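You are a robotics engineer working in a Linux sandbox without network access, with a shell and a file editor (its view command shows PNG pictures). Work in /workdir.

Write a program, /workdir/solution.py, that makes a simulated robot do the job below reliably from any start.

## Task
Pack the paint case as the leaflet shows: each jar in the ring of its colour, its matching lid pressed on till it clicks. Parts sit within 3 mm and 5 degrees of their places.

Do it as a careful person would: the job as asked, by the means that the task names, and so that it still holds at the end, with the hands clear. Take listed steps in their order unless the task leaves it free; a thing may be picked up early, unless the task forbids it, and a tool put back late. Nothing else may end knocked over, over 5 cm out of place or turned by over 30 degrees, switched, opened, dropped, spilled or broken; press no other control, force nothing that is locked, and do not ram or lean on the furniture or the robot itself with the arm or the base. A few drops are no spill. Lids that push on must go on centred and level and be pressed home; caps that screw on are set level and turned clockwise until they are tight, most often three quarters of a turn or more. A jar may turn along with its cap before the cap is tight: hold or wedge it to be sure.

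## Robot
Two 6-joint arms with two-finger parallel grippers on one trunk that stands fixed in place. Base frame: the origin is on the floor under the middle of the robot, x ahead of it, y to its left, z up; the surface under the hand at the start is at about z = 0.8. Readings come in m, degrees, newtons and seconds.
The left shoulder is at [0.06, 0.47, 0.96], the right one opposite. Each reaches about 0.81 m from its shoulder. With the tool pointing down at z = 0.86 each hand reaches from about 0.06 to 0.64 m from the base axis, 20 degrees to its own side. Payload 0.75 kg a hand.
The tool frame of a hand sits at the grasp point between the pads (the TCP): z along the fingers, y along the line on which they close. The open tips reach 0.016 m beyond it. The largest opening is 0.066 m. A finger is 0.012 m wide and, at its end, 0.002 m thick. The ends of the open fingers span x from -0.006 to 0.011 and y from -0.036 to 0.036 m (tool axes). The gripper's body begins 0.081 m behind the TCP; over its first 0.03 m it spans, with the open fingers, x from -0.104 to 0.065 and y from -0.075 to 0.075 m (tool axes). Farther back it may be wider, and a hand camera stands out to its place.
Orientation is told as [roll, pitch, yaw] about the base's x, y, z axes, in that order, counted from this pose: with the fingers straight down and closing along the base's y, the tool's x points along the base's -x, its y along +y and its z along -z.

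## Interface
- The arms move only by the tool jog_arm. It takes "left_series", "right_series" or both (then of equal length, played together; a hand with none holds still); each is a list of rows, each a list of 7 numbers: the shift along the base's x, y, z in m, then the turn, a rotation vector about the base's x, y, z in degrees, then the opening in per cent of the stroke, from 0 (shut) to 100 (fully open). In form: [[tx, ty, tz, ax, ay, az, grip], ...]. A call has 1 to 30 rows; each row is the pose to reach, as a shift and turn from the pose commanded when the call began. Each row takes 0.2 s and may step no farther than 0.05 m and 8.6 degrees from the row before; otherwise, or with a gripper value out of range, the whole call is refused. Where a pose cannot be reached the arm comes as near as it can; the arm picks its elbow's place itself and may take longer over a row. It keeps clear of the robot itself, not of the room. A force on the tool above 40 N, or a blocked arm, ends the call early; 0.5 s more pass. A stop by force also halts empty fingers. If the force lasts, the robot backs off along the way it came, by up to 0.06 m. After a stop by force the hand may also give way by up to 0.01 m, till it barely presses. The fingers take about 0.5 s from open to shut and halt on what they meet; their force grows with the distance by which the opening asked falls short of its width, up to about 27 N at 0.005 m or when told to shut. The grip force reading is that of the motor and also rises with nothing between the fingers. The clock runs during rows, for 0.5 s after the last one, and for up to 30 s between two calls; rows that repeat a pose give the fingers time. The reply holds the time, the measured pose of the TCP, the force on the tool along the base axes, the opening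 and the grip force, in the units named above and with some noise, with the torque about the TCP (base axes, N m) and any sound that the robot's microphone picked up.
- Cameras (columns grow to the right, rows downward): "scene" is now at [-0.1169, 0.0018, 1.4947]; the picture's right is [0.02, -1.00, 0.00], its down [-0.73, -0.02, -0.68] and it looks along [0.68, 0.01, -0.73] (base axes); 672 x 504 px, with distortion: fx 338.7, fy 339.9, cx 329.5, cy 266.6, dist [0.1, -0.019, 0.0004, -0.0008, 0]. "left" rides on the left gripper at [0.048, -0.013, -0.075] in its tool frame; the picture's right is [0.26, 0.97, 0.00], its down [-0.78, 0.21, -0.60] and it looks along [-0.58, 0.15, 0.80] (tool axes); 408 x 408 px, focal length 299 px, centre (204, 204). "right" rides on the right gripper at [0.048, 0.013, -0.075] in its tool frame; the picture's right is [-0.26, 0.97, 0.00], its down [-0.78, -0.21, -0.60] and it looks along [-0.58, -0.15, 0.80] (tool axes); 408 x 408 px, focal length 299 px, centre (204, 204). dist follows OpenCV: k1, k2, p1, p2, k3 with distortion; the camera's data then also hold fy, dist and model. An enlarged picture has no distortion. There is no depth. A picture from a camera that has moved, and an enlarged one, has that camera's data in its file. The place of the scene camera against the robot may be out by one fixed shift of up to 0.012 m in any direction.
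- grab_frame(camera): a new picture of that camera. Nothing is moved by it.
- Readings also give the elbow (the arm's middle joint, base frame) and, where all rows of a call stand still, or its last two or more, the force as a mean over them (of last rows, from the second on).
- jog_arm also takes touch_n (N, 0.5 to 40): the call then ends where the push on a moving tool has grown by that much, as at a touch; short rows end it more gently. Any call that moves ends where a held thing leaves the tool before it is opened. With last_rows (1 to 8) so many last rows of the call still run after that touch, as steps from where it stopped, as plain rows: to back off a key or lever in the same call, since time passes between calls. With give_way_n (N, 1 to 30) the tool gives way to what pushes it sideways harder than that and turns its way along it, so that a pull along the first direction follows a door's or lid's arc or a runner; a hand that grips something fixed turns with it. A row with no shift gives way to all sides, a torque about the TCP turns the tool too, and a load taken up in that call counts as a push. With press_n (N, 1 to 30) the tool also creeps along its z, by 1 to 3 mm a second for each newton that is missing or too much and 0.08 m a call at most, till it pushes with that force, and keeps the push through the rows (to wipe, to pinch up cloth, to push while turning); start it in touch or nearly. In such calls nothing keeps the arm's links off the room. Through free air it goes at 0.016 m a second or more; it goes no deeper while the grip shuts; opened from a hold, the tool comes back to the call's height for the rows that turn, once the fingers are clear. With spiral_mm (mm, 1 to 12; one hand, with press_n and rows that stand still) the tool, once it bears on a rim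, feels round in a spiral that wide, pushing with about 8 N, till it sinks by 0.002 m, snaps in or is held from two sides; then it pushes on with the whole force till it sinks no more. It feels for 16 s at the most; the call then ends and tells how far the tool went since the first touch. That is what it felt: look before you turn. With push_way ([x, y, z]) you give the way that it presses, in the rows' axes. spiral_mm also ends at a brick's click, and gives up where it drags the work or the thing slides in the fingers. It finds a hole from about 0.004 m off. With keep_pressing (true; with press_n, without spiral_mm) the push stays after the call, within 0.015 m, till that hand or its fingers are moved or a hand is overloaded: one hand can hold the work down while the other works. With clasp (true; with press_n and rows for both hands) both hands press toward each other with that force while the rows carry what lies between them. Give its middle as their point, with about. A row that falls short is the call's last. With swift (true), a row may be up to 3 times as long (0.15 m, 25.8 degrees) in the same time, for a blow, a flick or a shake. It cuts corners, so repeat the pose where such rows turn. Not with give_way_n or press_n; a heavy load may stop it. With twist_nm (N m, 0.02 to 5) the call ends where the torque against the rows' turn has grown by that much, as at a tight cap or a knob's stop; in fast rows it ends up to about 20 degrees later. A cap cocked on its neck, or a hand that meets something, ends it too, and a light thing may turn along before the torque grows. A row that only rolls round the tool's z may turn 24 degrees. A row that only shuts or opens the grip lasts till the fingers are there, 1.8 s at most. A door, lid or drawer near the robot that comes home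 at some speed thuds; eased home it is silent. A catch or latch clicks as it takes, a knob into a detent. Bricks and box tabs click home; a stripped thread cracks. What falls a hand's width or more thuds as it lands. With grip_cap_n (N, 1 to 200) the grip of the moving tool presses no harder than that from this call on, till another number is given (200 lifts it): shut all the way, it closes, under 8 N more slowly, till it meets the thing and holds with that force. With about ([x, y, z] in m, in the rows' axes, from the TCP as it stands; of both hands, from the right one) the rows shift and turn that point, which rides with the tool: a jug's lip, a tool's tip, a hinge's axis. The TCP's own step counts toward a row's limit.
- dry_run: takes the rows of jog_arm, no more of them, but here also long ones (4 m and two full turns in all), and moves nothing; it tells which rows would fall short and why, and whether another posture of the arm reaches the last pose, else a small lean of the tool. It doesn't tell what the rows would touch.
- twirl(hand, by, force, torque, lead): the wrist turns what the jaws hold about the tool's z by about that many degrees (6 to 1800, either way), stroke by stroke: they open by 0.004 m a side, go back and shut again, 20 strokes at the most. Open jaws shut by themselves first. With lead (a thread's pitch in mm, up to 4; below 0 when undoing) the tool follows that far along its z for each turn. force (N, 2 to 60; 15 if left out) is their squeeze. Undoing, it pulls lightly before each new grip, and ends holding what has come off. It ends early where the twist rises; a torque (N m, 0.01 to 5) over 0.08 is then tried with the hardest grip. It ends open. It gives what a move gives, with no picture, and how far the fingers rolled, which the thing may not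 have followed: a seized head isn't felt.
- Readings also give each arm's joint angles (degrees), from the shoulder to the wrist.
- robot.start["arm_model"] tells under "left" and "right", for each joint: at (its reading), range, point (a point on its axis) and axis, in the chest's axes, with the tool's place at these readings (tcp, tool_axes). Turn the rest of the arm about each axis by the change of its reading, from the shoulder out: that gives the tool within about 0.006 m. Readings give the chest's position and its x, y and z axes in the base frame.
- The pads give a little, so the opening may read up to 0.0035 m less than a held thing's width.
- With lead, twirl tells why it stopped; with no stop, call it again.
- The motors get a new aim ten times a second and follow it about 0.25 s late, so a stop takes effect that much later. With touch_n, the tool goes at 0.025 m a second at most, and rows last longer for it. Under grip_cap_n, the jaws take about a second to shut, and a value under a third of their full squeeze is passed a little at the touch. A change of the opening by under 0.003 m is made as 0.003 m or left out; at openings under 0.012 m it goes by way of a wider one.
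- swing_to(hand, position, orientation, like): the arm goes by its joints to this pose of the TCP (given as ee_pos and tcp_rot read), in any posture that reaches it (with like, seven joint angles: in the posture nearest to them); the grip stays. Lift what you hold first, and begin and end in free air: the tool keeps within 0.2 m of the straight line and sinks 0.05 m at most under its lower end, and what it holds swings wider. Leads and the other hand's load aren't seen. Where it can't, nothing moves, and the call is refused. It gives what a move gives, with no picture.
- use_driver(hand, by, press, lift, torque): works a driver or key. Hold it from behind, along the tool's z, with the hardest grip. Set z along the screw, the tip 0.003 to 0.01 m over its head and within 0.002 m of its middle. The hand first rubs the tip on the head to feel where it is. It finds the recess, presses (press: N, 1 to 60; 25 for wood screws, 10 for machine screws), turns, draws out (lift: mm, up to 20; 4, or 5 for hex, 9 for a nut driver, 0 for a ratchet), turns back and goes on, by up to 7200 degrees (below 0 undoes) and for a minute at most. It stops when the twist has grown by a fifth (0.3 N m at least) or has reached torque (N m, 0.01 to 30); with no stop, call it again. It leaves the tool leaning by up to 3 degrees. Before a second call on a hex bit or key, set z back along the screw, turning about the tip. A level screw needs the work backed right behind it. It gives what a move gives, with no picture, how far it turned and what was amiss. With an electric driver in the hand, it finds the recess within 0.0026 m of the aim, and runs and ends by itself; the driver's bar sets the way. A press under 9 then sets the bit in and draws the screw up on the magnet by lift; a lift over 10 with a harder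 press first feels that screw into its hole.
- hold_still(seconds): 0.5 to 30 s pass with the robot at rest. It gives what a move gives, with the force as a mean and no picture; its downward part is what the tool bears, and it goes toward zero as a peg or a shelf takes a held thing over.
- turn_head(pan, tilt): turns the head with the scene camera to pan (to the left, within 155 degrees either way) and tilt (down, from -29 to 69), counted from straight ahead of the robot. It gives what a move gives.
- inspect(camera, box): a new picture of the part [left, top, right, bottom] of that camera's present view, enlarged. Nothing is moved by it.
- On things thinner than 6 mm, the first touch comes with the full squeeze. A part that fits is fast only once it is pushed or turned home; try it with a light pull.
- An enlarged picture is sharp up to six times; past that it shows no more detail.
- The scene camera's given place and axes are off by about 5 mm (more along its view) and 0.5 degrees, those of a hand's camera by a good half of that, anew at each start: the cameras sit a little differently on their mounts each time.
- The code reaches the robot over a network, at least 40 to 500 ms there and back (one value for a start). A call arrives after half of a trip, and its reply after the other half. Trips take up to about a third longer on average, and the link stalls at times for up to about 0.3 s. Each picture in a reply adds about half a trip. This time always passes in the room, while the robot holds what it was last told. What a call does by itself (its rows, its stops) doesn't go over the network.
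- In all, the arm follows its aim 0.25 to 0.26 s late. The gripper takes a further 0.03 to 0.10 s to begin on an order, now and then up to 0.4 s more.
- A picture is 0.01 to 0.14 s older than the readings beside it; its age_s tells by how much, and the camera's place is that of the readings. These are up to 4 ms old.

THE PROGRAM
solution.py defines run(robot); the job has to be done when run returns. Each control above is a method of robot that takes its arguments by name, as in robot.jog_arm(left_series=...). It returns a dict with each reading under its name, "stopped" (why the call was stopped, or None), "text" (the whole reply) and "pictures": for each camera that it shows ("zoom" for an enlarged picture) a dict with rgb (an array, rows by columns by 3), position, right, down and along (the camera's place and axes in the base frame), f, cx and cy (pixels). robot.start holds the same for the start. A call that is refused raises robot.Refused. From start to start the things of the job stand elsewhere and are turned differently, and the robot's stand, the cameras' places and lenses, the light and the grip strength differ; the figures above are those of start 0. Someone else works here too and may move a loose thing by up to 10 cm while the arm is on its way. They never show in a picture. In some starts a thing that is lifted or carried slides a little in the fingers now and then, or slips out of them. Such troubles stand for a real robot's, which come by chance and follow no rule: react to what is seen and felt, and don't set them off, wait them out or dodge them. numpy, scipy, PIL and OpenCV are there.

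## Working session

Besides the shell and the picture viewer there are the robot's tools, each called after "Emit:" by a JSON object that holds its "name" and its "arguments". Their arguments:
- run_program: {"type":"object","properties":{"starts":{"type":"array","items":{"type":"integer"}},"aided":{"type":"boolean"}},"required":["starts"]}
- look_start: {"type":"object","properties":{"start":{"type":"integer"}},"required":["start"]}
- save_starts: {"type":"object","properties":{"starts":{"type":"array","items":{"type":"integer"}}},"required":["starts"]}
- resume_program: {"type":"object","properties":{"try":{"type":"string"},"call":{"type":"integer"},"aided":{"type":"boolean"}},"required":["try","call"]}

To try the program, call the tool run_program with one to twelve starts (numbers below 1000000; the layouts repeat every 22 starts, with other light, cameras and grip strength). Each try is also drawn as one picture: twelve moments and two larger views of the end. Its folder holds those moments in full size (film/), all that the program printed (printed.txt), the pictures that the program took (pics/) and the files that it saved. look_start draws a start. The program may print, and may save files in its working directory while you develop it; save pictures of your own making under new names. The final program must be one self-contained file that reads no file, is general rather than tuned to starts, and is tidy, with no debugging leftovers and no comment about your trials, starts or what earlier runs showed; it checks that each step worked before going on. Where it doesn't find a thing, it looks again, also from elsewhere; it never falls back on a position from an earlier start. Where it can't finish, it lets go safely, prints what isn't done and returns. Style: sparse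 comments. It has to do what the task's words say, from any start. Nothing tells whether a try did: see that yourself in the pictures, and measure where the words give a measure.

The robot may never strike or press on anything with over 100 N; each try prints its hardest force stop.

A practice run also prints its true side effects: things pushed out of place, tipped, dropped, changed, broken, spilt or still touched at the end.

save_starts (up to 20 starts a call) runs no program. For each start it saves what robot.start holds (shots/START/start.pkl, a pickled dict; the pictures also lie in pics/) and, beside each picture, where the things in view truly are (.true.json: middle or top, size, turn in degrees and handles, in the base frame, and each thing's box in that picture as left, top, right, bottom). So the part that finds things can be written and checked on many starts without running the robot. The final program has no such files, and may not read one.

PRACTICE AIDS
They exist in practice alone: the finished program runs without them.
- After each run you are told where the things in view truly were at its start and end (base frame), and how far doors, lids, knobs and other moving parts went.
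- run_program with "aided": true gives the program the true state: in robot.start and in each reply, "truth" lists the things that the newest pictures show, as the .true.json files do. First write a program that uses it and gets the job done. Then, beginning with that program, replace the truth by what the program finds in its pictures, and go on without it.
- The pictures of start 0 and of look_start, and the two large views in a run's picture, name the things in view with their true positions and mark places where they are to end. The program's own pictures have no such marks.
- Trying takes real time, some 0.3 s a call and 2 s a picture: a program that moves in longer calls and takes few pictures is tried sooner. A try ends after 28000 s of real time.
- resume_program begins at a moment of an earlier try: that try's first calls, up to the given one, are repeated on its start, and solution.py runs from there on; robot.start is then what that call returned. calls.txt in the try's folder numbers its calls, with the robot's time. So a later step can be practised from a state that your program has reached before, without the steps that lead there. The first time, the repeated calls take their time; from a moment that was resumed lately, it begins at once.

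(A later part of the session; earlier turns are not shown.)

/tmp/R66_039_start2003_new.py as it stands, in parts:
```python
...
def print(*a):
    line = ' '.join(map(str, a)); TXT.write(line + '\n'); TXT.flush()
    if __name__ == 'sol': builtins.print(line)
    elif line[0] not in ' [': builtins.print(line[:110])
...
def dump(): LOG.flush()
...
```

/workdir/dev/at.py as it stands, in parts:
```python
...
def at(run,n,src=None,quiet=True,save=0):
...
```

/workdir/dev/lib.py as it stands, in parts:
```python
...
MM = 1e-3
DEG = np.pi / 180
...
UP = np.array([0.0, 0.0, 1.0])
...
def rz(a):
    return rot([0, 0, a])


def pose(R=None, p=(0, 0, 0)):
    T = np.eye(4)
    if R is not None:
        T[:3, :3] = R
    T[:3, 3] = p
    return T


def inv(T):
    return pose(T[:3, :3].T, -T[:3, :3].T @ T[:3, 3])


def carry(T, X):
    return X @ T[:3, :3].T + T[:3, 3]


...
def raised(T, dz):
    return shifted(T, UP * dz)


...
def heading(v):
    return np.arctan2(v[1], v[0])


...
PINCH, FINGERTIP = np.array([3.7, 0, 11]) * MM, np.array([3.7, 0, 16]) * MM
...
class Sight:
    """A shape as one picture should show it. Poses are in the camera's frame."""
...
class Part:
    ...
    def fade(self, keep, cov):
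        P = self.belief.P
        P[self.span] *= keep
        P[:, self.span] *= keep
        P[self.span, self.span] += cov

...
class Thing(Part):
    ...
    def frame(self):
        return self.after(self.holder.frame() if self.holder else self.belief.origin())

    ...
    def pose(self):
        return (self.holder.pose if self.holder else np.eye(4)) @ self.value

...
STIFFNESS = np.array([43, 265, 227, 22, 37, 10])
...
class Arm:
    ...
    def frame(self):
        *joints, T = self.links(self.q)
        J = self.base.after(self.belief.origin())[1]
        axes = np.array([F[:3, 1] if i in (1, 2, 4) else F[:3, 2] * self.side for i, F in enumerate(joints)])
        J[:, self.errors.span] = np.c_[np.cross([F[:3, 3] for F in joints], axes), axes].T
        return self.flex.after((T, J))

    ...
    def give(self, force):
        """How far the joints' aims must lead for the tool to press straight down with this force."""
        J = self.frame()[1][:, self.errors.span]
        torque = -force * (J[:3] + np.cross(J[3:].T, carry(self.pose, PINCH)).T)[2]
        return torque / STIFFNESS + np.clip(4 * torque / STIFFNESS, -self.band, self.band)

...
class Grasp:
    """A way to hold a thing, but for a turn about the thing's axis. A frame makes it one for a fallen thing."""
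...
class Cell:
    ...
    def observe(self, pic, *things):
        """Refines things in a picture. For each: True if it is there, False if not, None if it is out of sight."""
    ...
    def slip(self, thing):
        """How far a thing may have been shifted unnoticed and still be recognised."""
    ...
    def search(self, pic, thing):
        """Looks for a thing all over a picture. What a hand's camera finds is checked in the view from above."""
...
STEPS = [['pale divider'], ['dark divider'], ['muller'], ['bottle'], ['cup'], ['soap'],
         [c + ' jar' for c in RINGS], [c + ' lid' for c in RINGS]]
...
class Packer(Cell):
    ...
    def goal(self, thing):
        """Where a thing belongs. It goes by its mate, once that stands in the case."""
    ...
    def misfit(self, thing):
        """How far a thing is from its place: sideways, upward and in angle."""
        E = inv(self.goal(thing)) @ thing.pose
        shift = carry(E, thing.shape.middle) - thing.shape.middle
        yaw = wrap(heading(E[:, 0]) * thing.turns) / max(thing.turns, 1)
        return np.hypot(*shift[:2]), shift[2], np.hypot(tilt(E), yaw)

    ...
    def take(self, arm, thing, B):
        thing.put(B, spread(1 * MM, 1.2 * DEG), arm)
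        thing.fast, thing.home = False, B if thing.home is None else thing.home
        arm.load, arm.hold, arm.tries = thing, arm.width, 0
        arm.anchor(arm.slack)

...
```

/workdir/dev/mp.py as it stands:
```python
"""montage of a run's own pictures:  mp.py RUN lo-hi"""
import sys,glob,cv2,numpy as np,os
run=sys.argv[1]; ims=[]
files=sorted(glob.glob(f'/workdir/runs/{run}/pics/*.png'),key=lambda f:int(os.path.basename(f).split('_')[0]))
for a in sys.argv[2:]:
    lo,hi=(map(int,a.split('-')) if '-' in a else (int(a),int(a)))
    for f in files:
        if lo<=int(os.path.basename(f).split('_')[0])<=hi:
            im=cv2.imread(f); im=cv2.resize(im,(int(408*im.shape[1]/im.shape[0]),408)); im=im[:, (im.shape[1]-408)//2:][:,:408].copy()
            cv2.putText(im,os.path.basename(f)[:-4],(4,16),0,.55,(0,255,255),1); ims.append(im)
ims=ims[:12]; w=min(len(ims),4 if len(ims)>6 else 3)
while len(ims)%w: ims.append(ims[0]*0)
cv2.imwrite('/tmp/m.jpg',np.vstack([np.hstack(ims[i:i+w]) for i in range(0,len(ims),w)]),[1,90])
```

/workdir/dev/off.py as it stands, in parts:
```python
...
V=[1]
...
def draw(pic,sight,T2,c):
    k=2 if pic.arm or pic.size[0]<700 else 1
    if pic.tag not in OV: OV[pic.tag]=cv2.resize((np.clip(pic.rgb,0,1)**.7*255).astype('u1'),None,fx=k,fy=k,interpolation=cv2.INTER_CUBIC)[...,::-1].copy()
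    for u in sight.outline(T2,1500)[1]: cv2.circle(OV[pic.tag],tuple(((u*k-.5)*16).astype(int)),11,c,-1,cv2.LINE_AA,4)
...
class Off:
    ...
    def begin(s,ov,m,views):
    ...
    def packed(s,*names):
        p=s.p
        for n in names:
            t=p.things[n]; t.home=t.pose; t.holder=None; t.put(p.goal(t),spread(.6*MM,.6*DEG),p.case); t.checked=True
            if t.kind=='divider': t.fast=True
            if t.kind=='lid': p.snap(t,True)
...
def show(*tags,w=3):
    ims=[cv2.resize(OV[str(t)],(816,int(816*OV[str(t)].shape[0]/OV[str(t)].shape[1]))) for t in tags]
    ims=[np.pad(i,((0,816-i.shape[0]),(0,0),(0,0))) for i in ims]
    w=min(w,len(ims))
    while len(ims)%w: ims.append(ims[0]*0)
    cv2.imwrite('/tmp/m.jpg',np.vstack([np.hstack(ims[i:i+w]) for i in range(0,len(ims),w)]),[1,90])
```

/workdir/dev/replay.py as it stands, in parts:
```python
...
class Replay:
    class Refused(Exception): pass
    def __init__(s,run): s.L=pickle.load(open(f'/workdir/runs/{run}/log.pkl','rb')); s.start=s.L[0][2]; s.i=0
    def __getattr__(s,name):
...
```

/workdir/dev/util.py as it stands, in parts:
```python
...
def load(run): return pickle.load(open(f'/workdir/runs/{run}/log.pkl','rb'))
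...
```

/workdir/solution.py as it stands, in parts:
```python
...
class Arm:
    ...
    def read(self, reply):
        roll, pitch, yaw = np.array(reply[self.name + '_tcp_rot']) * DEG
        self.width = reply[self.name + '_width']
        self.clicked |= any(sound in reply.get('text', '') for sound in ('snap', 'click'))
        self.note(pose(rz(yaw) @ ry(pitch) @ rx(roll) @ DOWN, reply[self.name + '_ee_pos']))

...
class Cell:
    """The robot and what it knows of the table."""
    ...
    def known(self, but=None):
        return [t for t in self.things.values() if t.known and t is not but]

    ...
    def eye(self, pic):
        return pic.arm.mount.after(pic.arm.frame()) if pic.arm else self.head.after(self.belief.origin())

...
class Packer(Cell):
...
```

View /tmp/m.jpg

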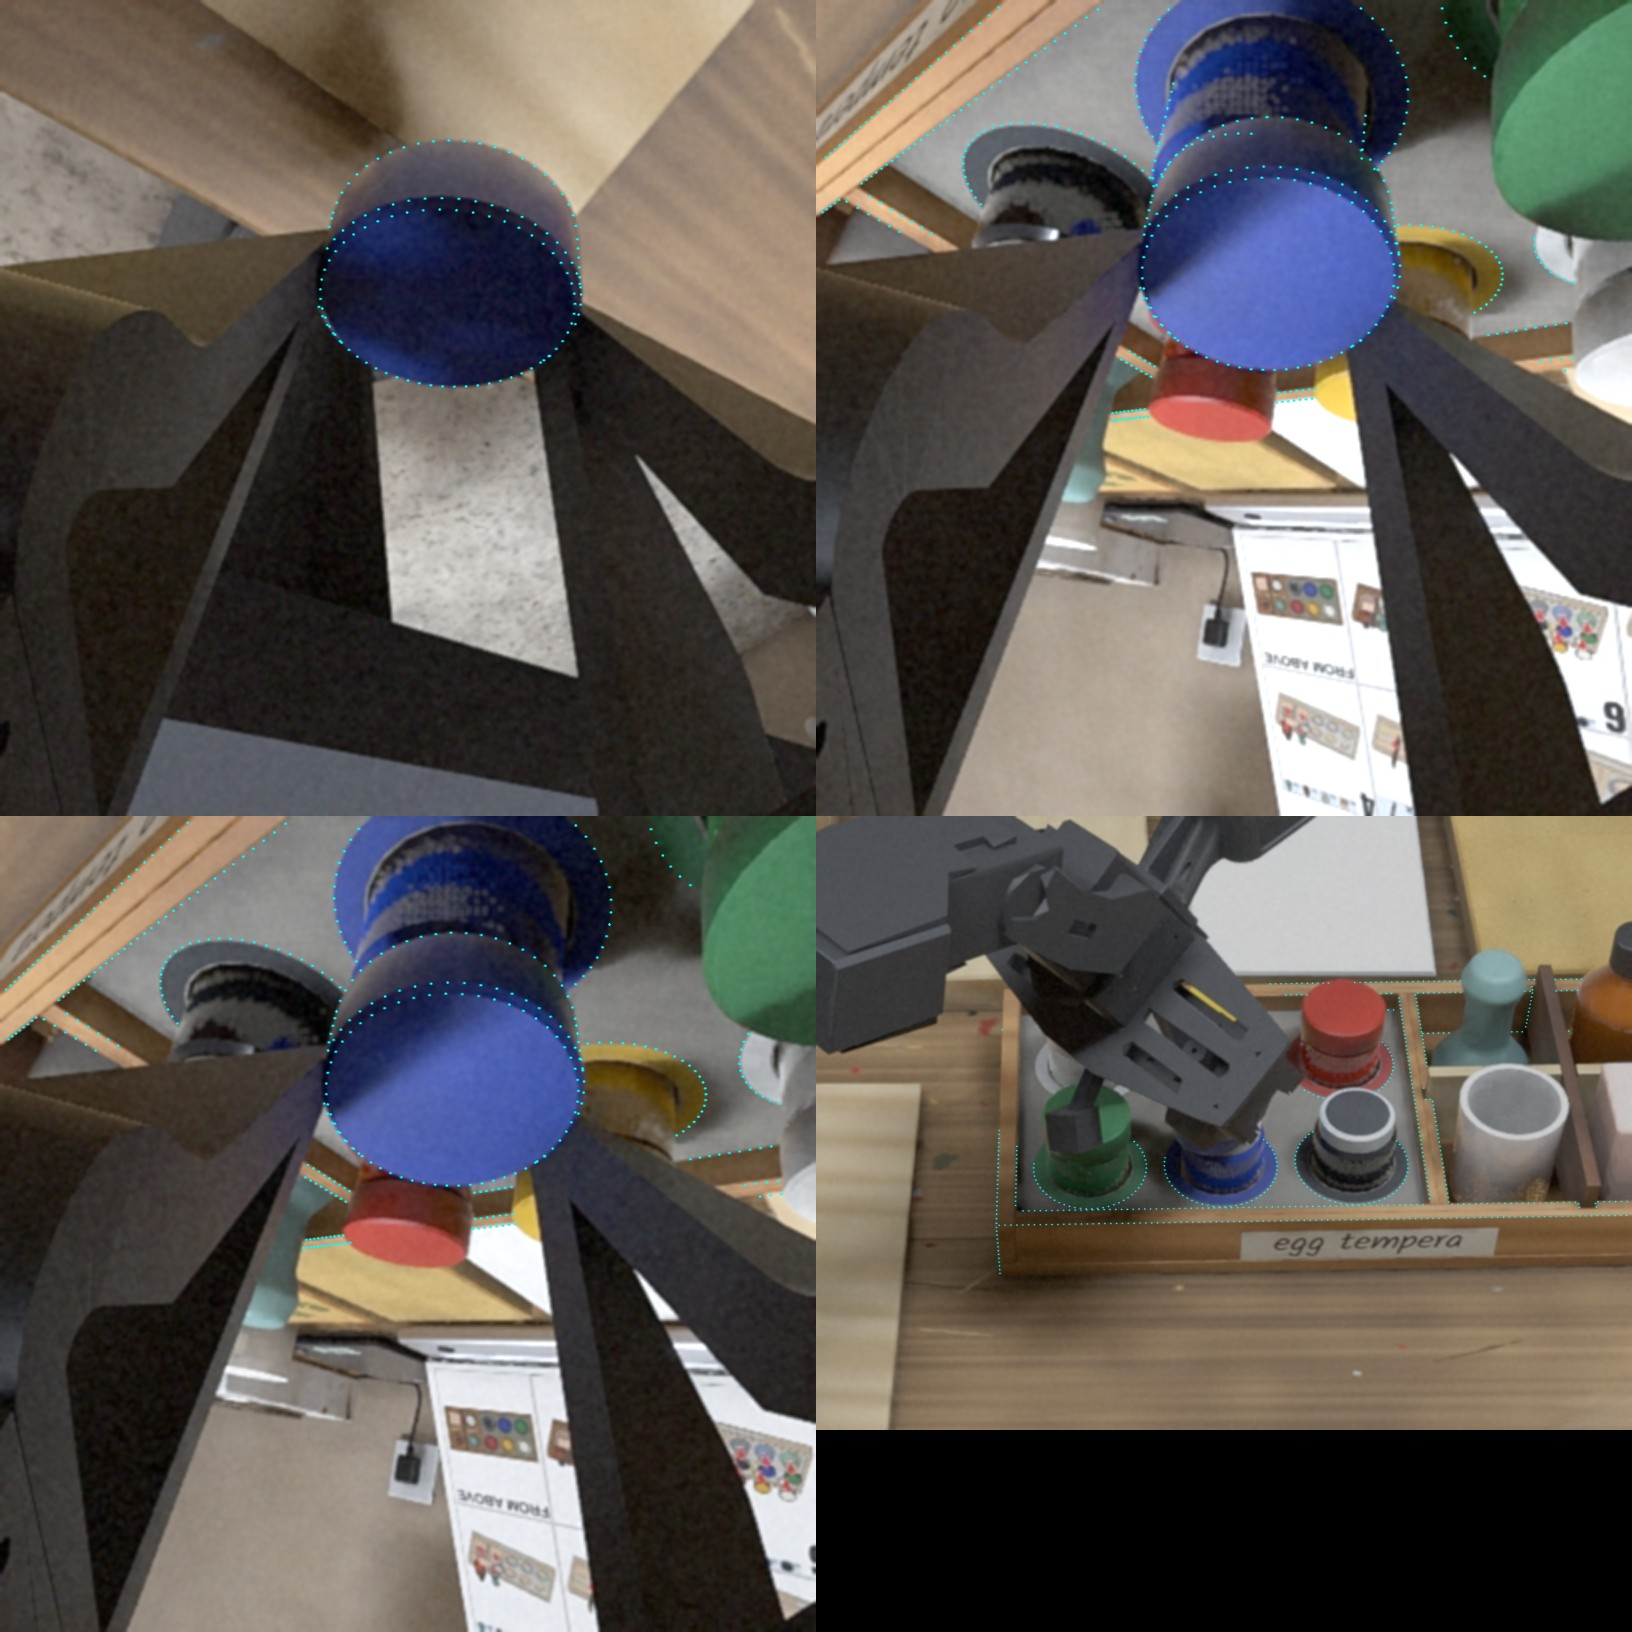

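```bash
cd /workdir && cat > dev/o2.py <<'E'
from off import *
import copy
o=Off('056_start2065'); p=o.p; V[0]=0
o.begin(5,6,[(16,19),(24,26)])
o.packed(*[n for st in STEPS for n in st if n not in('blue lid','black lid')])
for n in (775,778,786,788,800): p.observe(o.pic(n,37 if n<780 else 46 if n==786 else 1),p.case)
p.map.__dict__.pop('ridges',None)
pickle.dump(o,open('/tmp/o2065.pkl','wb'))
E
cat > dev/o3.py <<'E'
from off import *
o=pickle.load(open('/tmp/o2065.pkl','rb')); p=o.p
L=p.arms[0]; lid,jar=p.things['blue lid'],p.things['blue jar']
pics={811:o.pic(811,36.5)}; T811=L.pose; lid.holder=L; L.load=lid
vals={}
for n,h,prev in((814,23,811),(817,13,814)):
    pics[n]=o.pic(n); lid.holder=None; G=p.goal(lid); lid.holder=L
    v=inv(L.pose)@raised(G,h*MM); v=v@pose(rz(heading(v[1,:3])-np.pi/2)); lid.value=v; vals[prev]=v
    print(prev,'pinch in lid',carry(inv(v),PINCH)*1e3,'axis in tool',v[:3,2],np.degrees(np.arctan2(v[0,2],-v[2,2])))
    T=inv(L.mount.value)@v; s=Sight(pics[prev],lid.shape,UP); draw(pics[prev],s,T,(0,255,255))
    p.observe(pics[n],p.case)
for n in (803,805):
    pic=o.pic(n,50); print(n,L.pose[:3,3]*1e3,L.pose[:3,2],L.pose[:3,1])
print(811,T811[:3,3]*1e3,T811[:3,2],T811[:3,1])
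show(811,814,w=2)
E
cd dev && time python3 o2.py && python3 o3.py
```

```text
811 pinch in lid [-4.21  2.03 -2.72] axis in tool [-0.57  0.   -0.82] -34.5144540751393
   814 case share 0.76 paint 0.77 d [-0.21 -0.05 -0.73] [ 0.08  0.19 -0.03] mah 0.7 
814 pinch in lid [-0.97  0.34  7.88] axis in tool [-0.55 -0.02 -0.84] -33.11457901074879
   817 case share 0.79 paint 0.78 d [ 0.11 -0.01  0.17] [-0.06  0.05  0.02] mah 0.8 
803 [346.26 122.63 886.75] [-0.04  0.01 -1.  ] [ 0.38 -0.93 -0.03]
805 [351.51 125.3  839.32] [ 0.06  0.02 -1.  ] [ 0.32 -0.95  0.  ]
811 [356.38 126.8  864.31] [ 0.04 -0.09 -1.  ] [ 0.32 -0.94  0.1 ]
real	1m12.341s
user	1m21.561s
sys	0m0.466s
```

View /tmp/m.jpg

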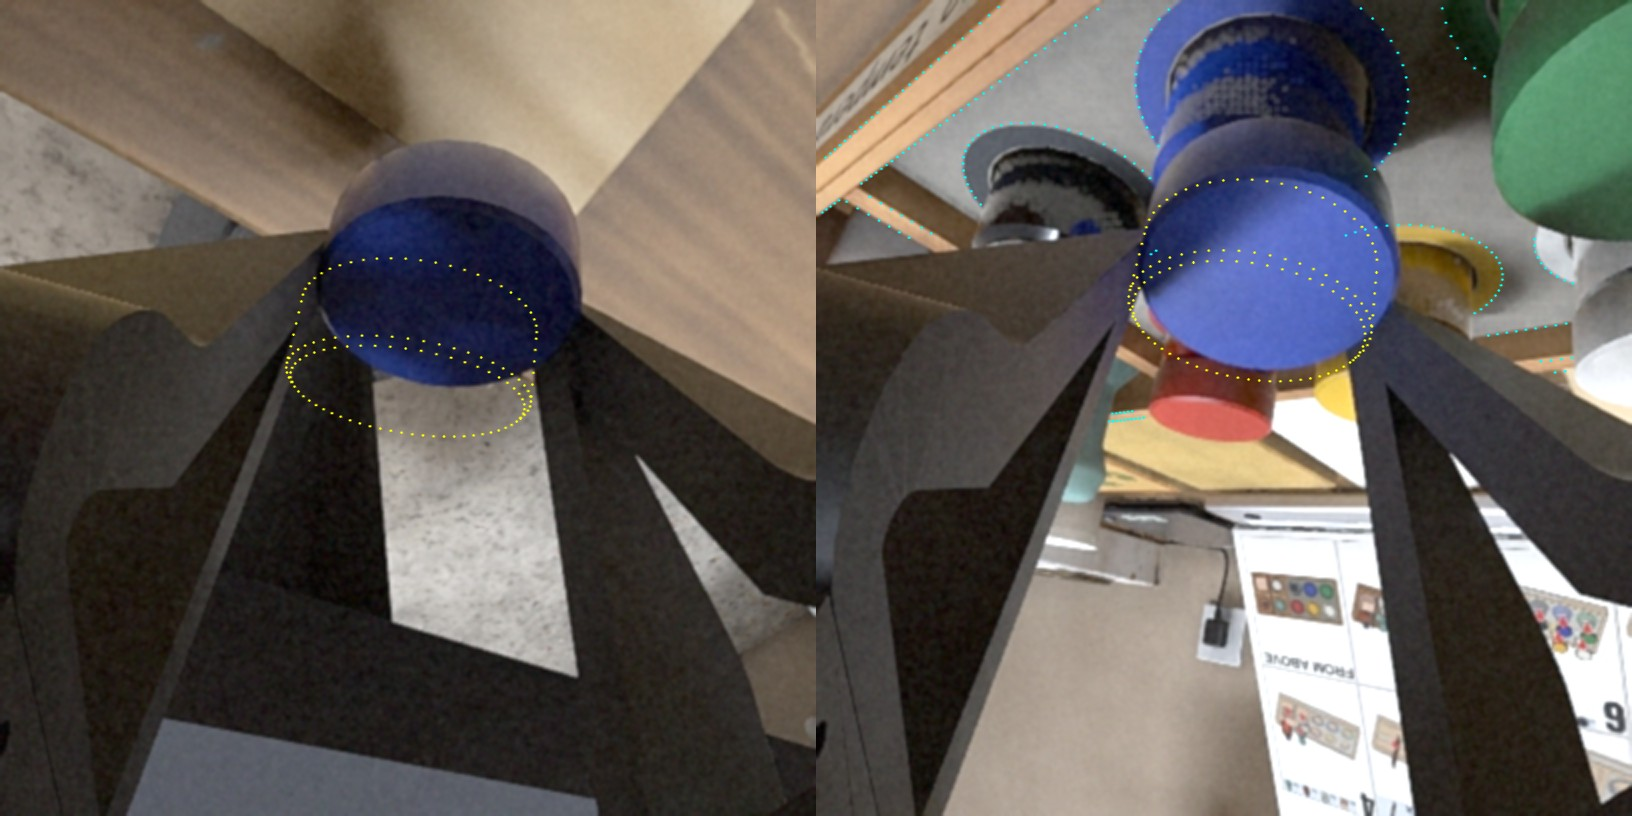

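```bash
cd /workdir && cat > dev/o4.py <<'E'
from off import *
o=pickle.load(open('/tmp/o2065.pkl','rb')); p=o.p
L=p.arms[0]; lid,jar=p.things['blue lid'],p.things['blue jar']
def note(cell,what,thing,arm,*a):
    if what=='swing': print('    swing',' '.join(f'{m:.2f}/{w:.2f}' for m,w,_ in a[0]))
lib.note=note
def st(): v=lid.value; return f'pinch {carry(inv(v),PINCH)*1e3} lean {np.degrees(np.arctan2(v[0,2],-v[2,2])):.1f}'
P0=p.belief.P.copy(); vals=[q.value.copy() for q in p.belief.parts]
for lean in (16,24):
  for h in (6.5,8,9.5):
    p.belief.P=P0.copy()
    for q,v in zip(p.belief.parts,vals): q.value=v.copy()
    g=Grasp(0,h,38,0,lean*DEG); pic=o.pic(811,36.5); p.take(L,lid,L.pose@inv(g.tool)); print('==',lean,h,st())
    lid.fade(1,p.slip(lid)*.09); p.observe(pic,lid); print(st())
    for a in (814,817):
        pic=o.pic(a); lid.fade(1,p.slip(lid)*.01); V[0]=0; p.observe(pic,p.case,jar); V[0]=1; p.observe(pic,lid); print(st())
E
cd dev && time python3 o4.py
```

```text
== 16 6.5 pinch [-0.   0.   6.5] lean -16.0
    swing 0.59/0.97
   811 blue lid share 0.65 paint 0.63 d [-5.87 -0.05  1.31] [ 0.85  5.01 -0.01] mah 4.3 
pinch [4.51 0.   6.34] lean -21.0
    swing 0.72/0.97
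   814 blue lid share 0.84 paint 0.97 d [-1.14 -0.24 -2.9 ] [-0.94 -3.4   0.15] mah 1.1 
pinch [6.17 0.08 8.89] lean -17.6
    swing 0.69/0.97
   817 blue lid share 0.79 paint 0.96 d [-0.04 -0.02 -0.02] [-0.04  0.09  0.02] mah 0.2 
pinch [6.19 0.08 8.92] lean -17.7
== 16 8 pinch [-0.  0.  8.] lean -16.0
    swing 0.59/0.97
   811 blue lid share 0.65 paint 0.62 d [-5.85 -0.04  2.78] [ 0.86  5.   -0.01] mah 4.4 
pinch [ 4.38 -0.02  6.57] lean -21.0
    swing 0.72/0.97
   814 blue lid share 0.84 paint 0.97 d [-1.27 -0.27 -2.73] [-0.94 -3.4   0.17] mah 1.1 
pinch [6.16 0.07 8.96] lean -17.6
    swing 0.70/0.97
   817 blue lid share 0.79 paint 0.96 d [-0.05 -0.02 -0.02] [-0.04  0.1   0.02] mah 0.2 
pinch [6.19 0.08 8.98] lean -17.7
== 16 9.5 pinch [0.  0.  9.5] lean -16.0
    swing 0.59/0.97
   811 blue lid share 0.66 paint 0.63 d [-5.99 -0.07  4.44] [ 0.91  5.21 -0.  ] mah 1.9 
pinch [5.29 0.11 5.79] lean -21.2
    swing 0.71/0.97
   814 blue lid share 0.84 paint 0.97 d [-0.53 -0.13 -3.46] [-1.01 -3.6   0.04] mah 1.1 
pinch [6.4  0.09 8.83] lean -17.6
    swing 0.69/0.97
   817 blue lid share 0.79 paint 0.96 d [-0.01 -0.01 -0.06] [-0.05  0.09  0.  ] mah 0.2 
pinch [6.41 0.09 8.88] lean -17.7
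== 24 6.5 pinch [-0.   0.   6.5] lean -24.0
    swing 0.59/0.97
   811 blue lid share 0.63 paint 0.73 d [ 0.85  1.79 -0.91] [ 0.06 10.71 -0.02] mah 2.0 
pinch [-2.04 -1.62  7.02] lean -34.7
    swing 0.54/0.96
   814 blue lid share 0.64 paint 0.99 d [-2.61  0.05 -2.44] [ 0.04 -1.71  0.06] mah 1.3 
pinch [ 0.79 -1.67  9.46] lean -33.0
    swing 0.52/0.93
   817 blue lid share 0.62 paint 0.98 d [-0.13  0.03  0.11] [0.17 0.16 0.  ] mah 0.4 
pinch [ 0.88 -1.67  9.38] lean -33.1
== 24 8 pinch [-0.  0.  8.] lean -24.0
    swing 0.59/0.97
   811 blue lid share 0.66 paint 0.63 d [-5.24 -0.07  2.16] [ 0.9  -2.78  0.  ] mah 1.7 
pinch [5.32 0.12 5.75] lean -21.2
    swing 0.71/0.97
   814 blue lid share 0.83 paint 0.97 d [-0.49 -0.13 -3.51] [-0.99 -3.62  0.03] mah 1.1 
pinch [6.4  0.1  8.82] lean -17.6
    swing 0.69/0.97
   817 blue lid share 0.79 paint 0.96 d [-0.01 -0.01 -0.06] [-0.06  0.1   0.  ] mah 0.2 
pinch [6.41 0.1  8.87] lean -17.7
== 24 9.5 pinch [-0.   0.   9.5] lean -24.0
    swing 0.59/0.97
   811 blue lid share 0.66 paint 0.63 d [-5.23 -0.07  3.65] [ 0.9  -2.78 -0.  ] mah 1.8 
pinch [5.3  0.11 5.79] lean -21.2
    swing 0.71/0.97
   814 blue lid share 0.82 paint 0.97 d [-0.52 -0.13 -3.47] [-0.99 -3.61  0.04] mah 1.1 
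pinch [6.4  0.1  8.83] lean -17.6
    swing 0.69/0.97
   817 blue lid share 0.79 paint 0.96 d [-0.01 -0.01 -0.06] [-0.06  0.09  0.  ] mah 0.2 
pinch [6.41 0.1  8.88] lean -17.7
real	0m7.929s
user	0m8.478s
sys	0m0.158s
```

```bash
cd /workdir && cat > dev/o5.py <<'E'
from off import *
o=pickle.load(open('/tmp/o2065.pkl','rb')); p=o.p
L=p.arms[0]; lid,jar=p.things['blue lid'],p.things['blue jar']
def note(cell,what,thing,arm,*a):
    if what=='swing': print('    swing',' '.join(f'{m:.2f}/{w:.2f}' for m,w,_ in a[0]))
lib.note=note
def st(): v=lid.value; return f'pinch {carry(inv(v),PINCH)*1e3} lean {np.degrees(np.arctan2(v[0,2],-v[2,2])):.1f} misfit {np.array(p.misfit(lid))/[MM,MM,DEG]}'
g=Grasp(0,6.5,38,0,24*DEG); pic=o.pic(811,36.5); p.take(L,lid,L.pose@inv(g.tool)); print('==',st())
lid.fade(1,p.slip(lid)*.09); p.observe(pic,lid); print(st())
for a in (814,817):
    pic=o.pic(a); lid.fade(1,p.slip(lid)*.01); p.observe(pic,p.case,jar,lid); print(st())
    p.observe(o.pic(a+1),p.case,jar,lid); print(st())
show(811,814,815,817,818)
E
cd dev && time python3 o5.py; ls held | head; ls held | wc -l
```

```text
== pinch [-0.   0.   6.5] lean -24.0 misfit [223.35   0.9   24.9 ]
    swing 0.59/0.97
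   811 blue lid share 0.63 paint 0.73 d [ 0.85  1.79 -0.91] [ 0.06 10.71 -0.02] mah 2.0 
pinch [-2.04 -1.62  7.02] lean -34.7 misfit [222.14  -0.51  35.4 ]
   814 case share 0.79 paint 0.79 d [-0.23 -0.11 -0.86] [-0.01  0.24 -0.03] mah 0.8 
   814 blue jar share 0.43 paint 0.49 d [-0.15 -0.24  0.51] [0.85 0.67 0.02] mah 2.0 
    swing 0.54/0.96
   814 blue lid share 0.65 paint 0.99 d [-2.56  0.04 -2.48] [-0.08 -1.76  0.06] mah 1.3 
pinch [ 0.76 -1.67  9.5 ] lean -32.9 misfit [ 6.55 11.25  1.77]
   815 case share 0.81 paint 0.91 d [ 0.    0.27 -0.19] [-0.   -0.01  0.03] mah 0.8 
pinch [ 0.75 -1.67  9.5 ] lean -32.9 misfit [ 6.55 11.25  1.77]
   817 case share 0.80 paint 0.80 d [0.13 0.02 0.26] [-0.02  0.01  0.02] mah 0.8 
   817 blue jar share 0.35 paint 0.42 d [-0.1   0.13 -0.14] [-0.08 -0.05 -0.01] mah 0.9 
    swing 0.52/0.93
   817 blue lid share 0.62 paint 0.98 d [-0.16  0.04  0.13] [0.19 0.19 0.01] mah 0.4 
pinch [ 0.85 -1.68  9.4 ] lean -33.1 misfit [ 3.29 11.12  1.03]
   818 case share 0.81 paint 0.89 d [ 0.    0.1  -0.06] [-0.   -0.    0.01] mah 0.4 
pinch [ 0.85 -1.68  9.4 ] lean -33.1 misfit [ 3.29 11.12  1.03]
018_start8.pkl
018_start9.pkl
019_start0.pkl
019_start7.pkl
021_start2.pkl
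021_start4.pkl
6
real	0m2.823s
user	0m2.975s
sys	0m0.155s
```

View /tmp/m.jpg

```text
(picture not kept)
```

```bash
cd /workdir && grep -l "held/" dev/*.py; for f in $(grep -l "held/" dev/*.py | head -3); do echo "## $f"; cat $f; done; ls runs/*/log.pkl | sed 's#runs/##;s#/log.pkl##' | tr '\n' ' '; ls /tmp/*.py; cat dev/at.py dev/replay.py; df -h /workdir | tail -1
```

```text
dev/ds.py
## dev/ds.py
"""dump the hand pictures of held things over the case, with beliefs and truth"""
import sys
from at import *
for run in sys.argv[1:]:
    src=open(f'/workdir/runs/{run}/solution.py').read()
    src=src.replace("    R = cell.robot; T2 = T @ twist(d)\n","""    R = cell.robot; T2 = T @ twist(d)
    if thing.holder in cell.arms and thing.name in R.truth and R.truth[thing.name]['call']==R.n and np.linalg.norm(thing.pose[:2,3]-cell.case.pose[:2,3])<.2:
        DATA.append(dict(n=R.n,name=thing.name,own=pic.arm is not None,shots=[R.last['pictures'][pic.arm.name]] if pic.arm else None,gain=getattr(cell,'gains',{}).get(pic.arm,np.ones(3)),eye=cell.eye(pic)[0],tool=thing.holder.pose,width=thing.holder.width,S=S,
          poses={t.name:t.pose for t in cell.known()},truth=dict(R.truth),screens=[(k,B,s) for k,(_,B,s) in enumerate(cell.hands(pic))]))
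    return
""").replace("LOG = []","LOG = []; DATA=[]").replace("finally: dump();","finally: ").replace("LOG.append((name, k, r));","s.last=r;")
    open(f'/tmp/s_{run}.py','w').write(src)
    g,P=at(run,10**6 if run!='021_start4' else 912,f'/tmp/s_{run}.py')
    os.makedirs('/workdir/dev/held',exist_ok=True); pickle.dump([d for d in g['DATA'] if d['own']],open(f'/workdir/dev/held/{run}.pkl','wb')); print(run,len(g['DATA']),flush=True)
005_start8 006_start8 008_start8 009_start110 009_start111 009_start112 009_start113 009_start114 009_start115 009_start116 009_start117 009_start118 009_start119 009_start120 010_start118 011_start121 012_start8 013_start8 014_start8 015_start8 016_start8 020_start209 020_start210 020_start211 020_start212 020_start213 020_start214 020_start215 020_start216 020_start217 020_start218 020_start219 020_start224 038_start2002 038_start2004 038_start2005 038_start2006 038_start2007 039_start2003 039_start2005 039_start2006 039_start2008 042_start2030 043_start2024 043_start2027 043_start2029 043_start2031 046_start2028 048_start12 048_start9 054_start2045 /tmp/A.py
/tmp/B.py
/tmp/C.py
/tmp/N.py
/tmp/N0.py
/tmp/N2.py
/tmp/O.py
/tmp/R.py
/tmp/R64.py
/tmp/R65.py
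/tmp/R66_038_start2002_new.py
/tmp/R66_038_start2002_old.py
/tmp/R66_039_start2003_new.py
/tmp/R66_039_start2003_old.py
/tmp/R66_042_start2030_new.py
/tmp/R66_042_start2030_old.py
/tmp/R66_043_start2024_new.py
/tmp/R66_043_start2024_old.py
/tmp/R66_043_start2027_new.py
/tmp/R66_043_start2027_old.py
/tmp/R66_043_start2029_new.py
/tmp/R66_043_start2029_old.py
/tmp/R66_043_start2031_new.py
/tmp/R66_043_start2031_old.py
/tmp/R66_046_start2028_new.py
/tmp/R66_046_start2028_old.py
/tmp/a.py
/tmp/dbg.py
/tmp/e1.py
/tmp/e2.py
/tmp/e3.py
/tmp/e4.py
/tmp/e5.py
/tmp/e6.py
/tmp/final_028.py
/tmp/final_035.py
/tmp/final_041.py
/tmp/final_049.py
/tmp/final_051.py
/tmp/keep.py
/tmp/q.py
/tmp/q2.py
/tmp/q3.py
/tmp/q5.py
/tmp/ql.py
/tmp/rp_check.py
/tmp/s.py
/tmp/s21.py
/tmp/s40.py
/tmp/s41.py
/tmp/s42.py
/tmp/s_018_start8.py
/tmp/s_018_start9.py
/tmp/s_019_start0.py
/tmp/s_019_start1.py
/tmp/s_019_start7.py
/tmp/s_021_start2.py
/tmp/s_021_start4.py
/tmp/shade.py
/tmp/stat.py
/tmp/v1.py
/tmp/v2.py
"""replay a run with its own program up to call N and give the packer:  g,P=at(run,N)"""
import sys,os,pickle
from replay import Replay,module
class Stop(BaseException): pass
def at(run,n,src=None,quiet=True,save=0):
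    os.makedirs('/tmp/rp',exist_ok=True); os.chdir('/tmp/rp')
    g=module(src or f'/workdir/runs/{run}/solution.py'); g['SAVE'][0]=save
    if quiet: g['print']=lambda *a:None
    R=Replay(run); box={}
    class Cut(Replay):
        def __init__(s): s.__dict__.update(R.__dict__)
        def __getattr__(s,name):
            f=Replay.__getattr__(s,name)
            def h(**k):
                if s.i>=n: raise Stop
                return f(**k)
            return h
    init=g['Packer'].__init__
    def new(s,robot): box['P']=s; init(s,robot)
    g['Packer'].__init__=new
    try: g['run'](Cut())
    except Stop: pass
    return g,box['P']
import sys,pickle,os
class Replay:
    class Refused(Exception): pass
    def __init__(s,run): s.L=pickle.load(open(f'/workdir/runs/{run}/log.pkl','rb')); s.start=s.L[0][2]; s.i=0
    def __getattr__(s,name):
        def f(**k):
            s.i+=1
            if s.i>=len(s.L) or s.L[s.i][0]!=name: print('DIVERGED at',s.i,name); raise SystemExit
            return s.L[s.i][2]
        return f
def module(path):
    g={'__name__':'sol'}; exec(compile(open(path).read(),path,'exec'),g); g['dump']=lambda:None; return g
if __name__=='__main__':
    os.makedirs('/tmp/rp',exist_ok=True); os.chdir('/tmp/rp'); os.system('rm -f ov_*')
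    g=module(sys.argv[2] if len(sys.argv)>2 else f'/workdir/runs/{sys.argv[1]}/solution.py'); g['run'](Replay(sys.argv[1]))
/dev/vda        252G  7.1G   75G   9% /
```

```bash
cd /workdir/dev && cat > ds2.py <<'E'
"""dump every observation of a held thing (own camera) and of lids in the case, with the state before it"""
import sys,copy
from at import *
for run in sys.argv[1:]:
    src=open(f'/workdir/runs/{run}/solution.py').read()+'''
DATA=[]; _obs=Cell.observe; _take=Packer.take; NOM={}
def take(self,arm,thing,B):
    _take(self,arm,thing,B); NOM[thing.name]=(thing.value.copy(),self.robot.n)
Packer.take=take
def observe(self,pic,*things):
    out=[]
    for t in things:
        own=pic.arm is not None and t.holder is pic.arm; incase=t.kind=='lid' and t.holder is self.case and len(pic.shots)==1
        rec=None
        if own or incase:
            rec=dict(n=self.robot.n,name=t.name,own=own,shot=pic.shots[0],gain=self.gains[pic.arm].copy(),arm=pic.arm.name if pic.arm else None,nom=NOM.get(t.name),before=t.value.copy(),fast=t.fast)
        v=_obs(self,pic,t); out+=v
        if rec:
            rec.update(after=t.value.copy(),there=v[0],eye=self.eye(pic)[0],tools={a.name:(a.pose,a.width,a.mount.value.copy()) for a in self.arms},poses={k.name:k.pose for k in self.known()}); DATA.append(rec)
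    return out
Cell.observe=observe
'''
    open(f'/tmp/s_{run}.py','w').write(src)
    try:
        import at as A
        mod=A.module
        box={}
        def m(p): box['g']=mod(p); return box['g']
        A.module=m
        at(run,10**6,f'/tmp/s_{run}.py')
    except SystemExit: pass
    A.module=mod
    os.makedirs('/workdir/dev/held2',exist_ok=True); pickle.dump(box['g']['DATA'],open(f'/workdir/dev/held2/{run}.pkl','wb')); print(run,len(box['g']['DATA']),flush=True)
E
export OMP_NUM_THREADS=1 OPENBLAS_NUM_THREADS=1
(nohup python3 ds2.py 046_start2028 043_start2024 043_start2027 038_start2002 039_start2005 038_start2004 038_start2007 > /tmp/ds_a.txt 2>&1 &) ; (nohup python3 ds2.py 043_start2029 043_start2031 042_start2030 039_start2003 039_start2006 039_start2008 > /tmp/ds_b.txt 2>&1 &) ; sleep 5; cd ..; python3 dev/mp.py 056_start2062 112-138; grep -h -E "press .*lid F 3|peck .*lid" runs/043_start2024/log.txt runs/046_start2028/log.txt | grep -v " press  " | cut -c1-150 | head -40
```

```text
(no output)
```

View /tmp/m.jpg

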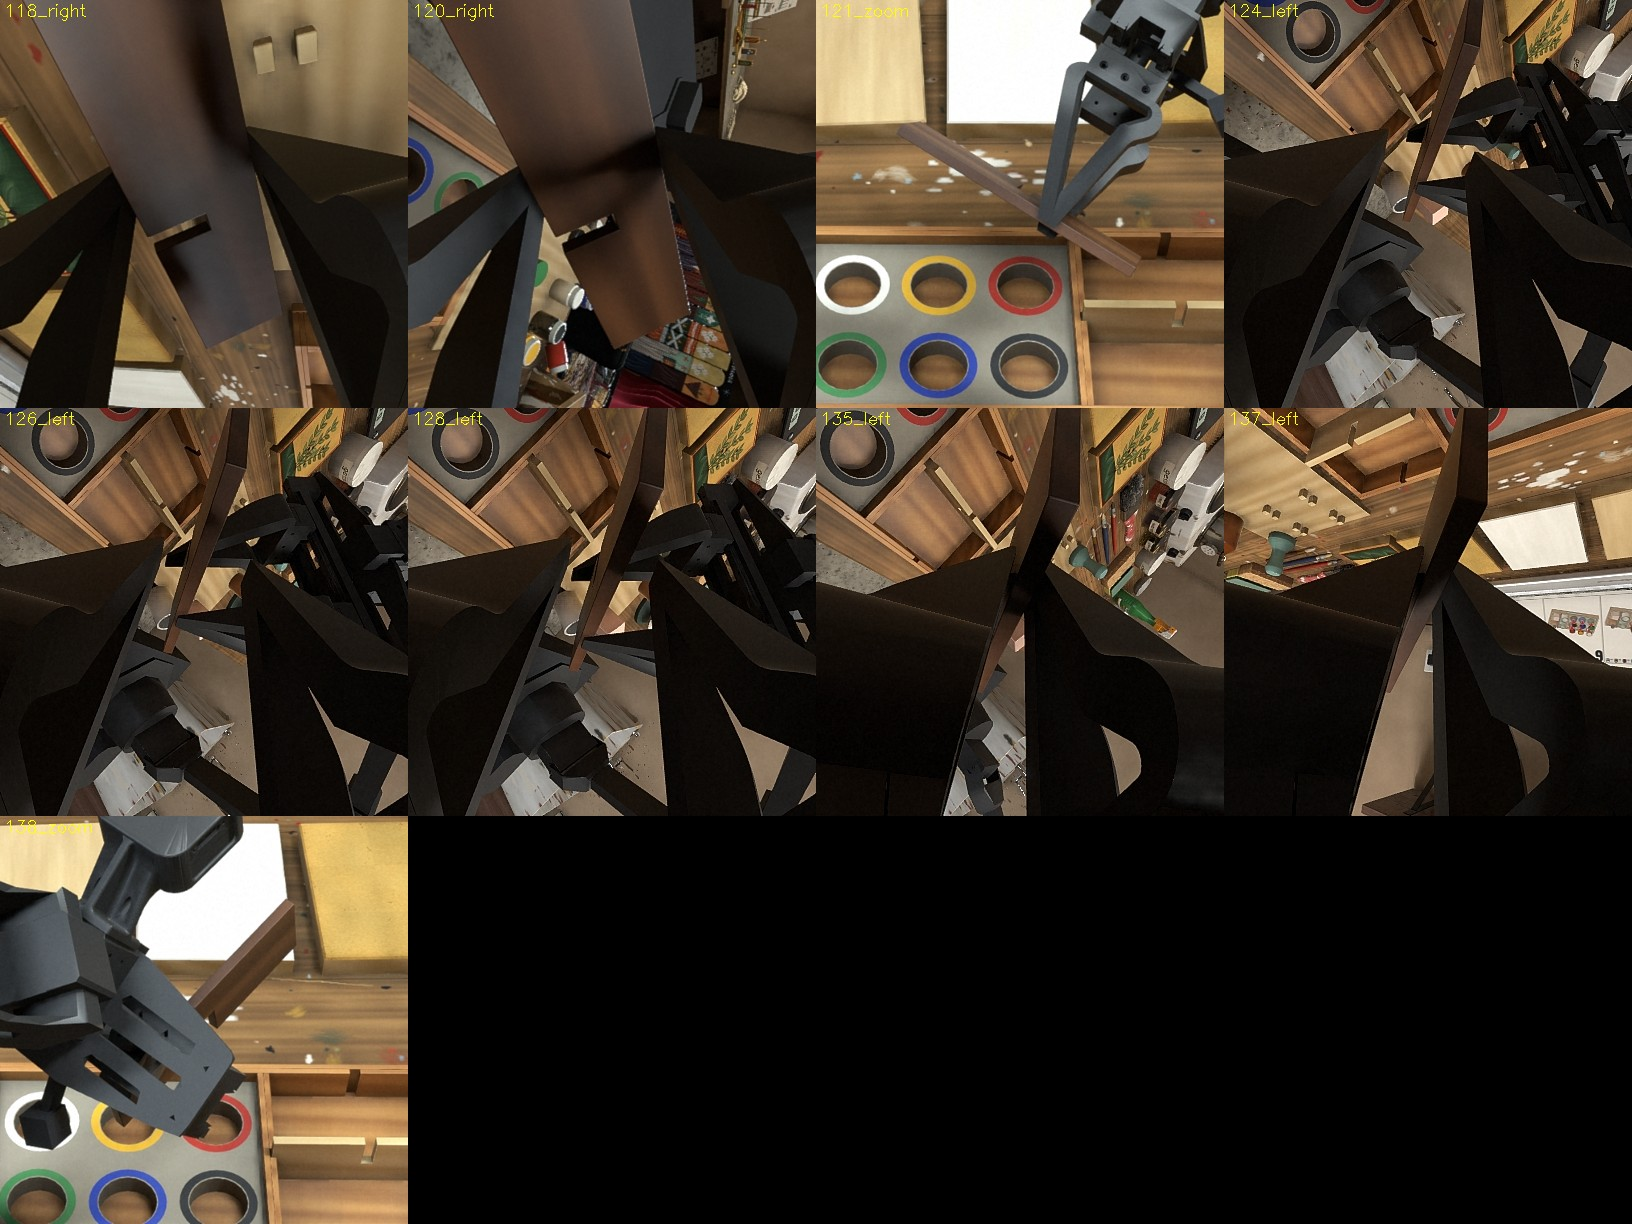

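```bash
cd /workdir && ls runs/043_start2024 runs/054_start2045; cat dev/opt.py; grep -h -E "(press|peck|ready|placed) .*lid" runs/020_start21[0-1]/log.txt runs/020_start21[0-1]/printed.txt 2>/dev/null | grep -v " press  " | cut -c1-170 | head -24; for f in runs/0[345]*/log.txt; do echo -n "$(echo $f | cut -d/ -f2):$(grep -c 'placed .*lid' $f) "; done
```

```text
runs/043_start2024:
calls.txt
data.bin
film.png
log.pkl
log.txt
printed.txt
solution.py

runs/054_start2045:
calls.txt
film
film.png
log.pkl
log.txt
pics
printed.txt
solution.py
VERB[0]=1; SAVE[0]=0
032_start1024:6 032_start337:6 032_start440:6 032_start441:6 032_start442:6 032_start443:6 032_start448:6 032_start449:6 033_start1024:6 033_start337:6 033_start550:6 033_start551:6 033_start555:6 033_start560:6 033_start563:6 033_start570:6 034_start324:6 034_start550:6 034_start551:6 034_start556:6 034_start557:6 034_start558:6 034_start563:6 034_start571:6 036_start2003:0 036_start2005:6 037_start2002:0 037_start2003:0 037_start2006:0 037_start2009:0 038_start2002:0 038_start2003:0 038_start2004:0 038_start2005:0 038_start2006:0 038_start2007:0 038_start2008:0 038_start2009:0 039_start2002:0 039_start2003:0 039_start2004:0 039_start2005:0 039_start2006:0 039_start2007:0 039_start2008:0 039_start2009:0 040_start2005:6 040_start2013:6 040_start2014:6 040_start2015:6 040_start2016:6 040_start2017:6 040_start2018:6 040_start2019:6 040_start2020:6 040_start2021:6 042_start2029:0 042_start2030:0 042_start2031:0 043_start2024:0 043_start2025:0 043_start2027:0 043_start2029:0 043_start2030:0 043_start2031:0 044_start2024:0 044_start2027:0 044_start2029:0 044_start2030:0 044_start2031:0 045_start2024:2 045_start2027:3 045_start2029:3 045_start2030:1 046_start2022:4 046_start2023:0 046_start2025:3 046_start2026:0 046_start2028:0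 046_start2031:4 047_start2003:4 047_start2023:4 047_start2026:3 047_start2028:4 047_start2031:3 047_start2032:4 048_start1:0 048_start12:0 048_start14:0 048_start2:0 048_start3:0 048_start5:0 048_start6:0 048_start9:0 050_start2036:6 050_start2040:6 050_start2042:6 050_start571:6 054_start2045:0 
```

```bash
pkill -f ds2.py; cd /workdir && ls -d runs/05[1-6]* | sed 's#runs/##' | tr '\n' ' '; ls shots | tr '\n' ' '; grep -h -E "(press|peck|ready|placed) [a-z]+ lid" runs/050_start2036/log.txt | cut -c1-170 | head -12; python3 - <<'E'
import glob,re,numpy as np
A=[];P=[]
for f in glob.glob('/workdir/runs/0[345]*/log.txt'):
    for l in open(f):
        m=re.search(r'press \w+ lid F 3 above (\S+)',l)
        if m: A.append((float(m[1]),'True' in l))
        m=re.search(r'peck \w+ lid 9 ok \[\s*(\S+)\s+(\S+)\s+(\S+)',l)
        if m: P.append(float(m[3]))
A=np.array(A); print(len(A),np.percentile(A[:,0],[0,1,5,25,50,75,95,99,100]),A[:,1].mean()); print(np.percentile(P,[0,1,5,25,50,75,95,99,100]))
E
```

```text
051_start2044 051_start2045 051_start2046 051_start2047 051_start2048 051_start2049 051_start2050 051_start2051 051_start2052 051_start2053 051_start2054 051_start2064 052_start2045 053_start2045 054_start2045 055_start2045 056_start2055 056_start2056 056_start2057 056_start2058 056_start2059 056_start2060 056_start2061 056_start2062 056_start2063 056_start2065 056_start2066 056_start2067 0 1 10 11 12 13 14 15 16 17 18 19 2 20 2062 2065 21 22 23 24 25 26 27 28 29 3 30 31 32 33 34 35 36 37 38 39 4 5 6 7 8 9   [403] ready red lid [-0.84 -0.12 11.34  0.03  0.12  0.  ] lean 14
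  [404] peck red lid 9 ok [-0.74 -0.04  6.13  0.03  0.11  0.  ]
  [405] press red lid F 3 above 2.1 drift [-1.18  1.1  -3.99  0.13  0.42  0.11] read [-5.9, 7.3, 2.8] False 
  [409] placed red lid [-0.54  0.02  2.13 -0.07  0.25  0.  ] true@409 [-0.62 -0.38  1.7 ] tilt 0
  [443] ready yellow lid [-0.51 -0.96 11.14  0.01  0.11  0.  ] lean 6
  [444] peck yellow lid 9 ok [ 0.37 -0.16  5.9   0.03  0.03  0.  ]
  [445] press yellow lid F 3 above 2.6 drift [-0.69  1.25 -3.28  0.42  0.29  0.02] read [-6.0, 7.0, 2.6] False 
  [449] placed yellow lid [ 0.21  0.34  2.19  0.03 -0.02  0.  ] true@449 [1.16 0.02 1.7 ] tilt 0
  [481] ready blue lid [ 0.21  0.28 11.65 -0.08  0.03  0.  ] lean 1
  [482] peck blue lid 9 ok [ 0.18  0.32  5.54  0.04 -0.04  0.  ]
  [483] press blue lid F 3 above 2.5 drift [-1.36  1.   -3.07  0.35  0.01 -0.11] read [1.8, -3.1, 5.0] False 
  [487] placed blue lid [ 0.35  0.02  2.14 -0.21  0.15  0.  ] 
276 [0.5   1.    1.2   1.8   2.2   2.6   3.225 3.8   5.8  ] 0.0
[1.77   2.365  3.595  5.01   5.59   6.095  6.925  7.3375 7.45  ]
```

```bash
cd /workdir/dev && cat > /tmp/q.py <<'E'
from off import *
o=pickle.load(open('/tmp/o2065.pkl','rb')); p=o.p
for n in (817,778,740,635,595):
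    pic=o.pic(n); a=pic.arm
    J = a.frame()[1][:, a.errors.span]; tq=-(J[:3] + np.cross(J[3:].T, carry(a.pose, PINCH)).T)[2]
    print(n, (a.at(a.q+3*tq/STIFFNESS)-a.pose)[:3,3]*1e3, (a.at(a.q+a.give(3))-a.pose)[:3,3]*1e3)
E
PYTHONPATH=. python3 /tmp/q.py
```

```text
  File "/tmp/q.py", line 1, in <module>
    from off import *
  File "/workdir/dev/off.py", line 4, in <module>
    import lib
  File "/workdir/dev/lib.py", line 6, in <module>
    import cv2
ModuleNotFoundError: No module named 'cv2'
```

Emit:
{"name": "save_starts", "arguments": {"starts": [2044,2046,2047,2048,2049,2050,2051,2052,2053,2054,2055,2056,2057,2058,2059,2060,2061,2063,2066,2067]}}

```text
shots/2044: start.pkl, pics/000_scene.true.json, pics/000_right.true.json, pics/000_left.true.json
shots/2046: start.pkl, pics/000_scene.true.json, pics/000_right.true.json, pics/000_left.true.json
shots/2047: start.pkl, pics/000_scene.true.json, pics/000_right.true.json, pics/000_left.true.json
shots/2048: start.pkl, pics/000_scene.true.json, pics/000_right.true.json, pics/000_left.true.json
shots/2049: start.pkl, pics/000_scene.true.json, pics/000_right.true.json, pics/000_left.true.json
shots/2050: start.pkl, pics/000_scene.true.json, pics/000_right.true.json, pics/000_left.true.json
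shots/2051: start.pkl, pics/000_scene.true.json, pics/000_right.true.json, pics/000_left.true.json
shots/2052: start.pkl, pics/000_scene.true.json, pics/000_right.true.json, pics/000_left.true.json
shots/2053: start.pkl, pics/000_scene.true.json, pics/000_right.true.json, pics/000_left.true.json
shots/2054: start.pkl, pics/000_scene.true.json, pics/000_right.true.json, pics/000_left.true.json
shots/2055: start.pkl, pics/000_scene.true.json, pics/000_right.true.json, pics/000_left.true.json
shots/2056: start.pkl, pics/000_scene.true.json, pics/000_right.true.json, pics/000_left.true.json
shots/2057: start.pkl, pics/000_scene.true.json, pics/000_right.true.json, pics/000_left.true.json
shots/2058: start.pkl, pics/000_scene.true.json, pics/000_right.true.json, pics/000_left.true.json
shots/2059: start.pkl, pics/000_scene.true.json, pics/000_right.true.json, pics/000_left.true.json
shots/2060: start.pkl, pics/000_scene.true.json, pics/000_right.true.json, pics/000_left.true.json
shots/2061: start.pkl, pics/000_scene.true.json, pics/000_right.true.json, pics/000_left.true.json
shots/2063: start.pkl, pics/000_scene.true.json, pics/000_right.true.json, pics/000_left.true.json
shots/2066: start.pkl, pics/000_scene.true.json, pics/000_right.true.json, pics/000_left.true.json
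shots/2067: start.pkl, pics/000_scene.true.json, pics/000_right.true.json, pics/000_left.true.json
```

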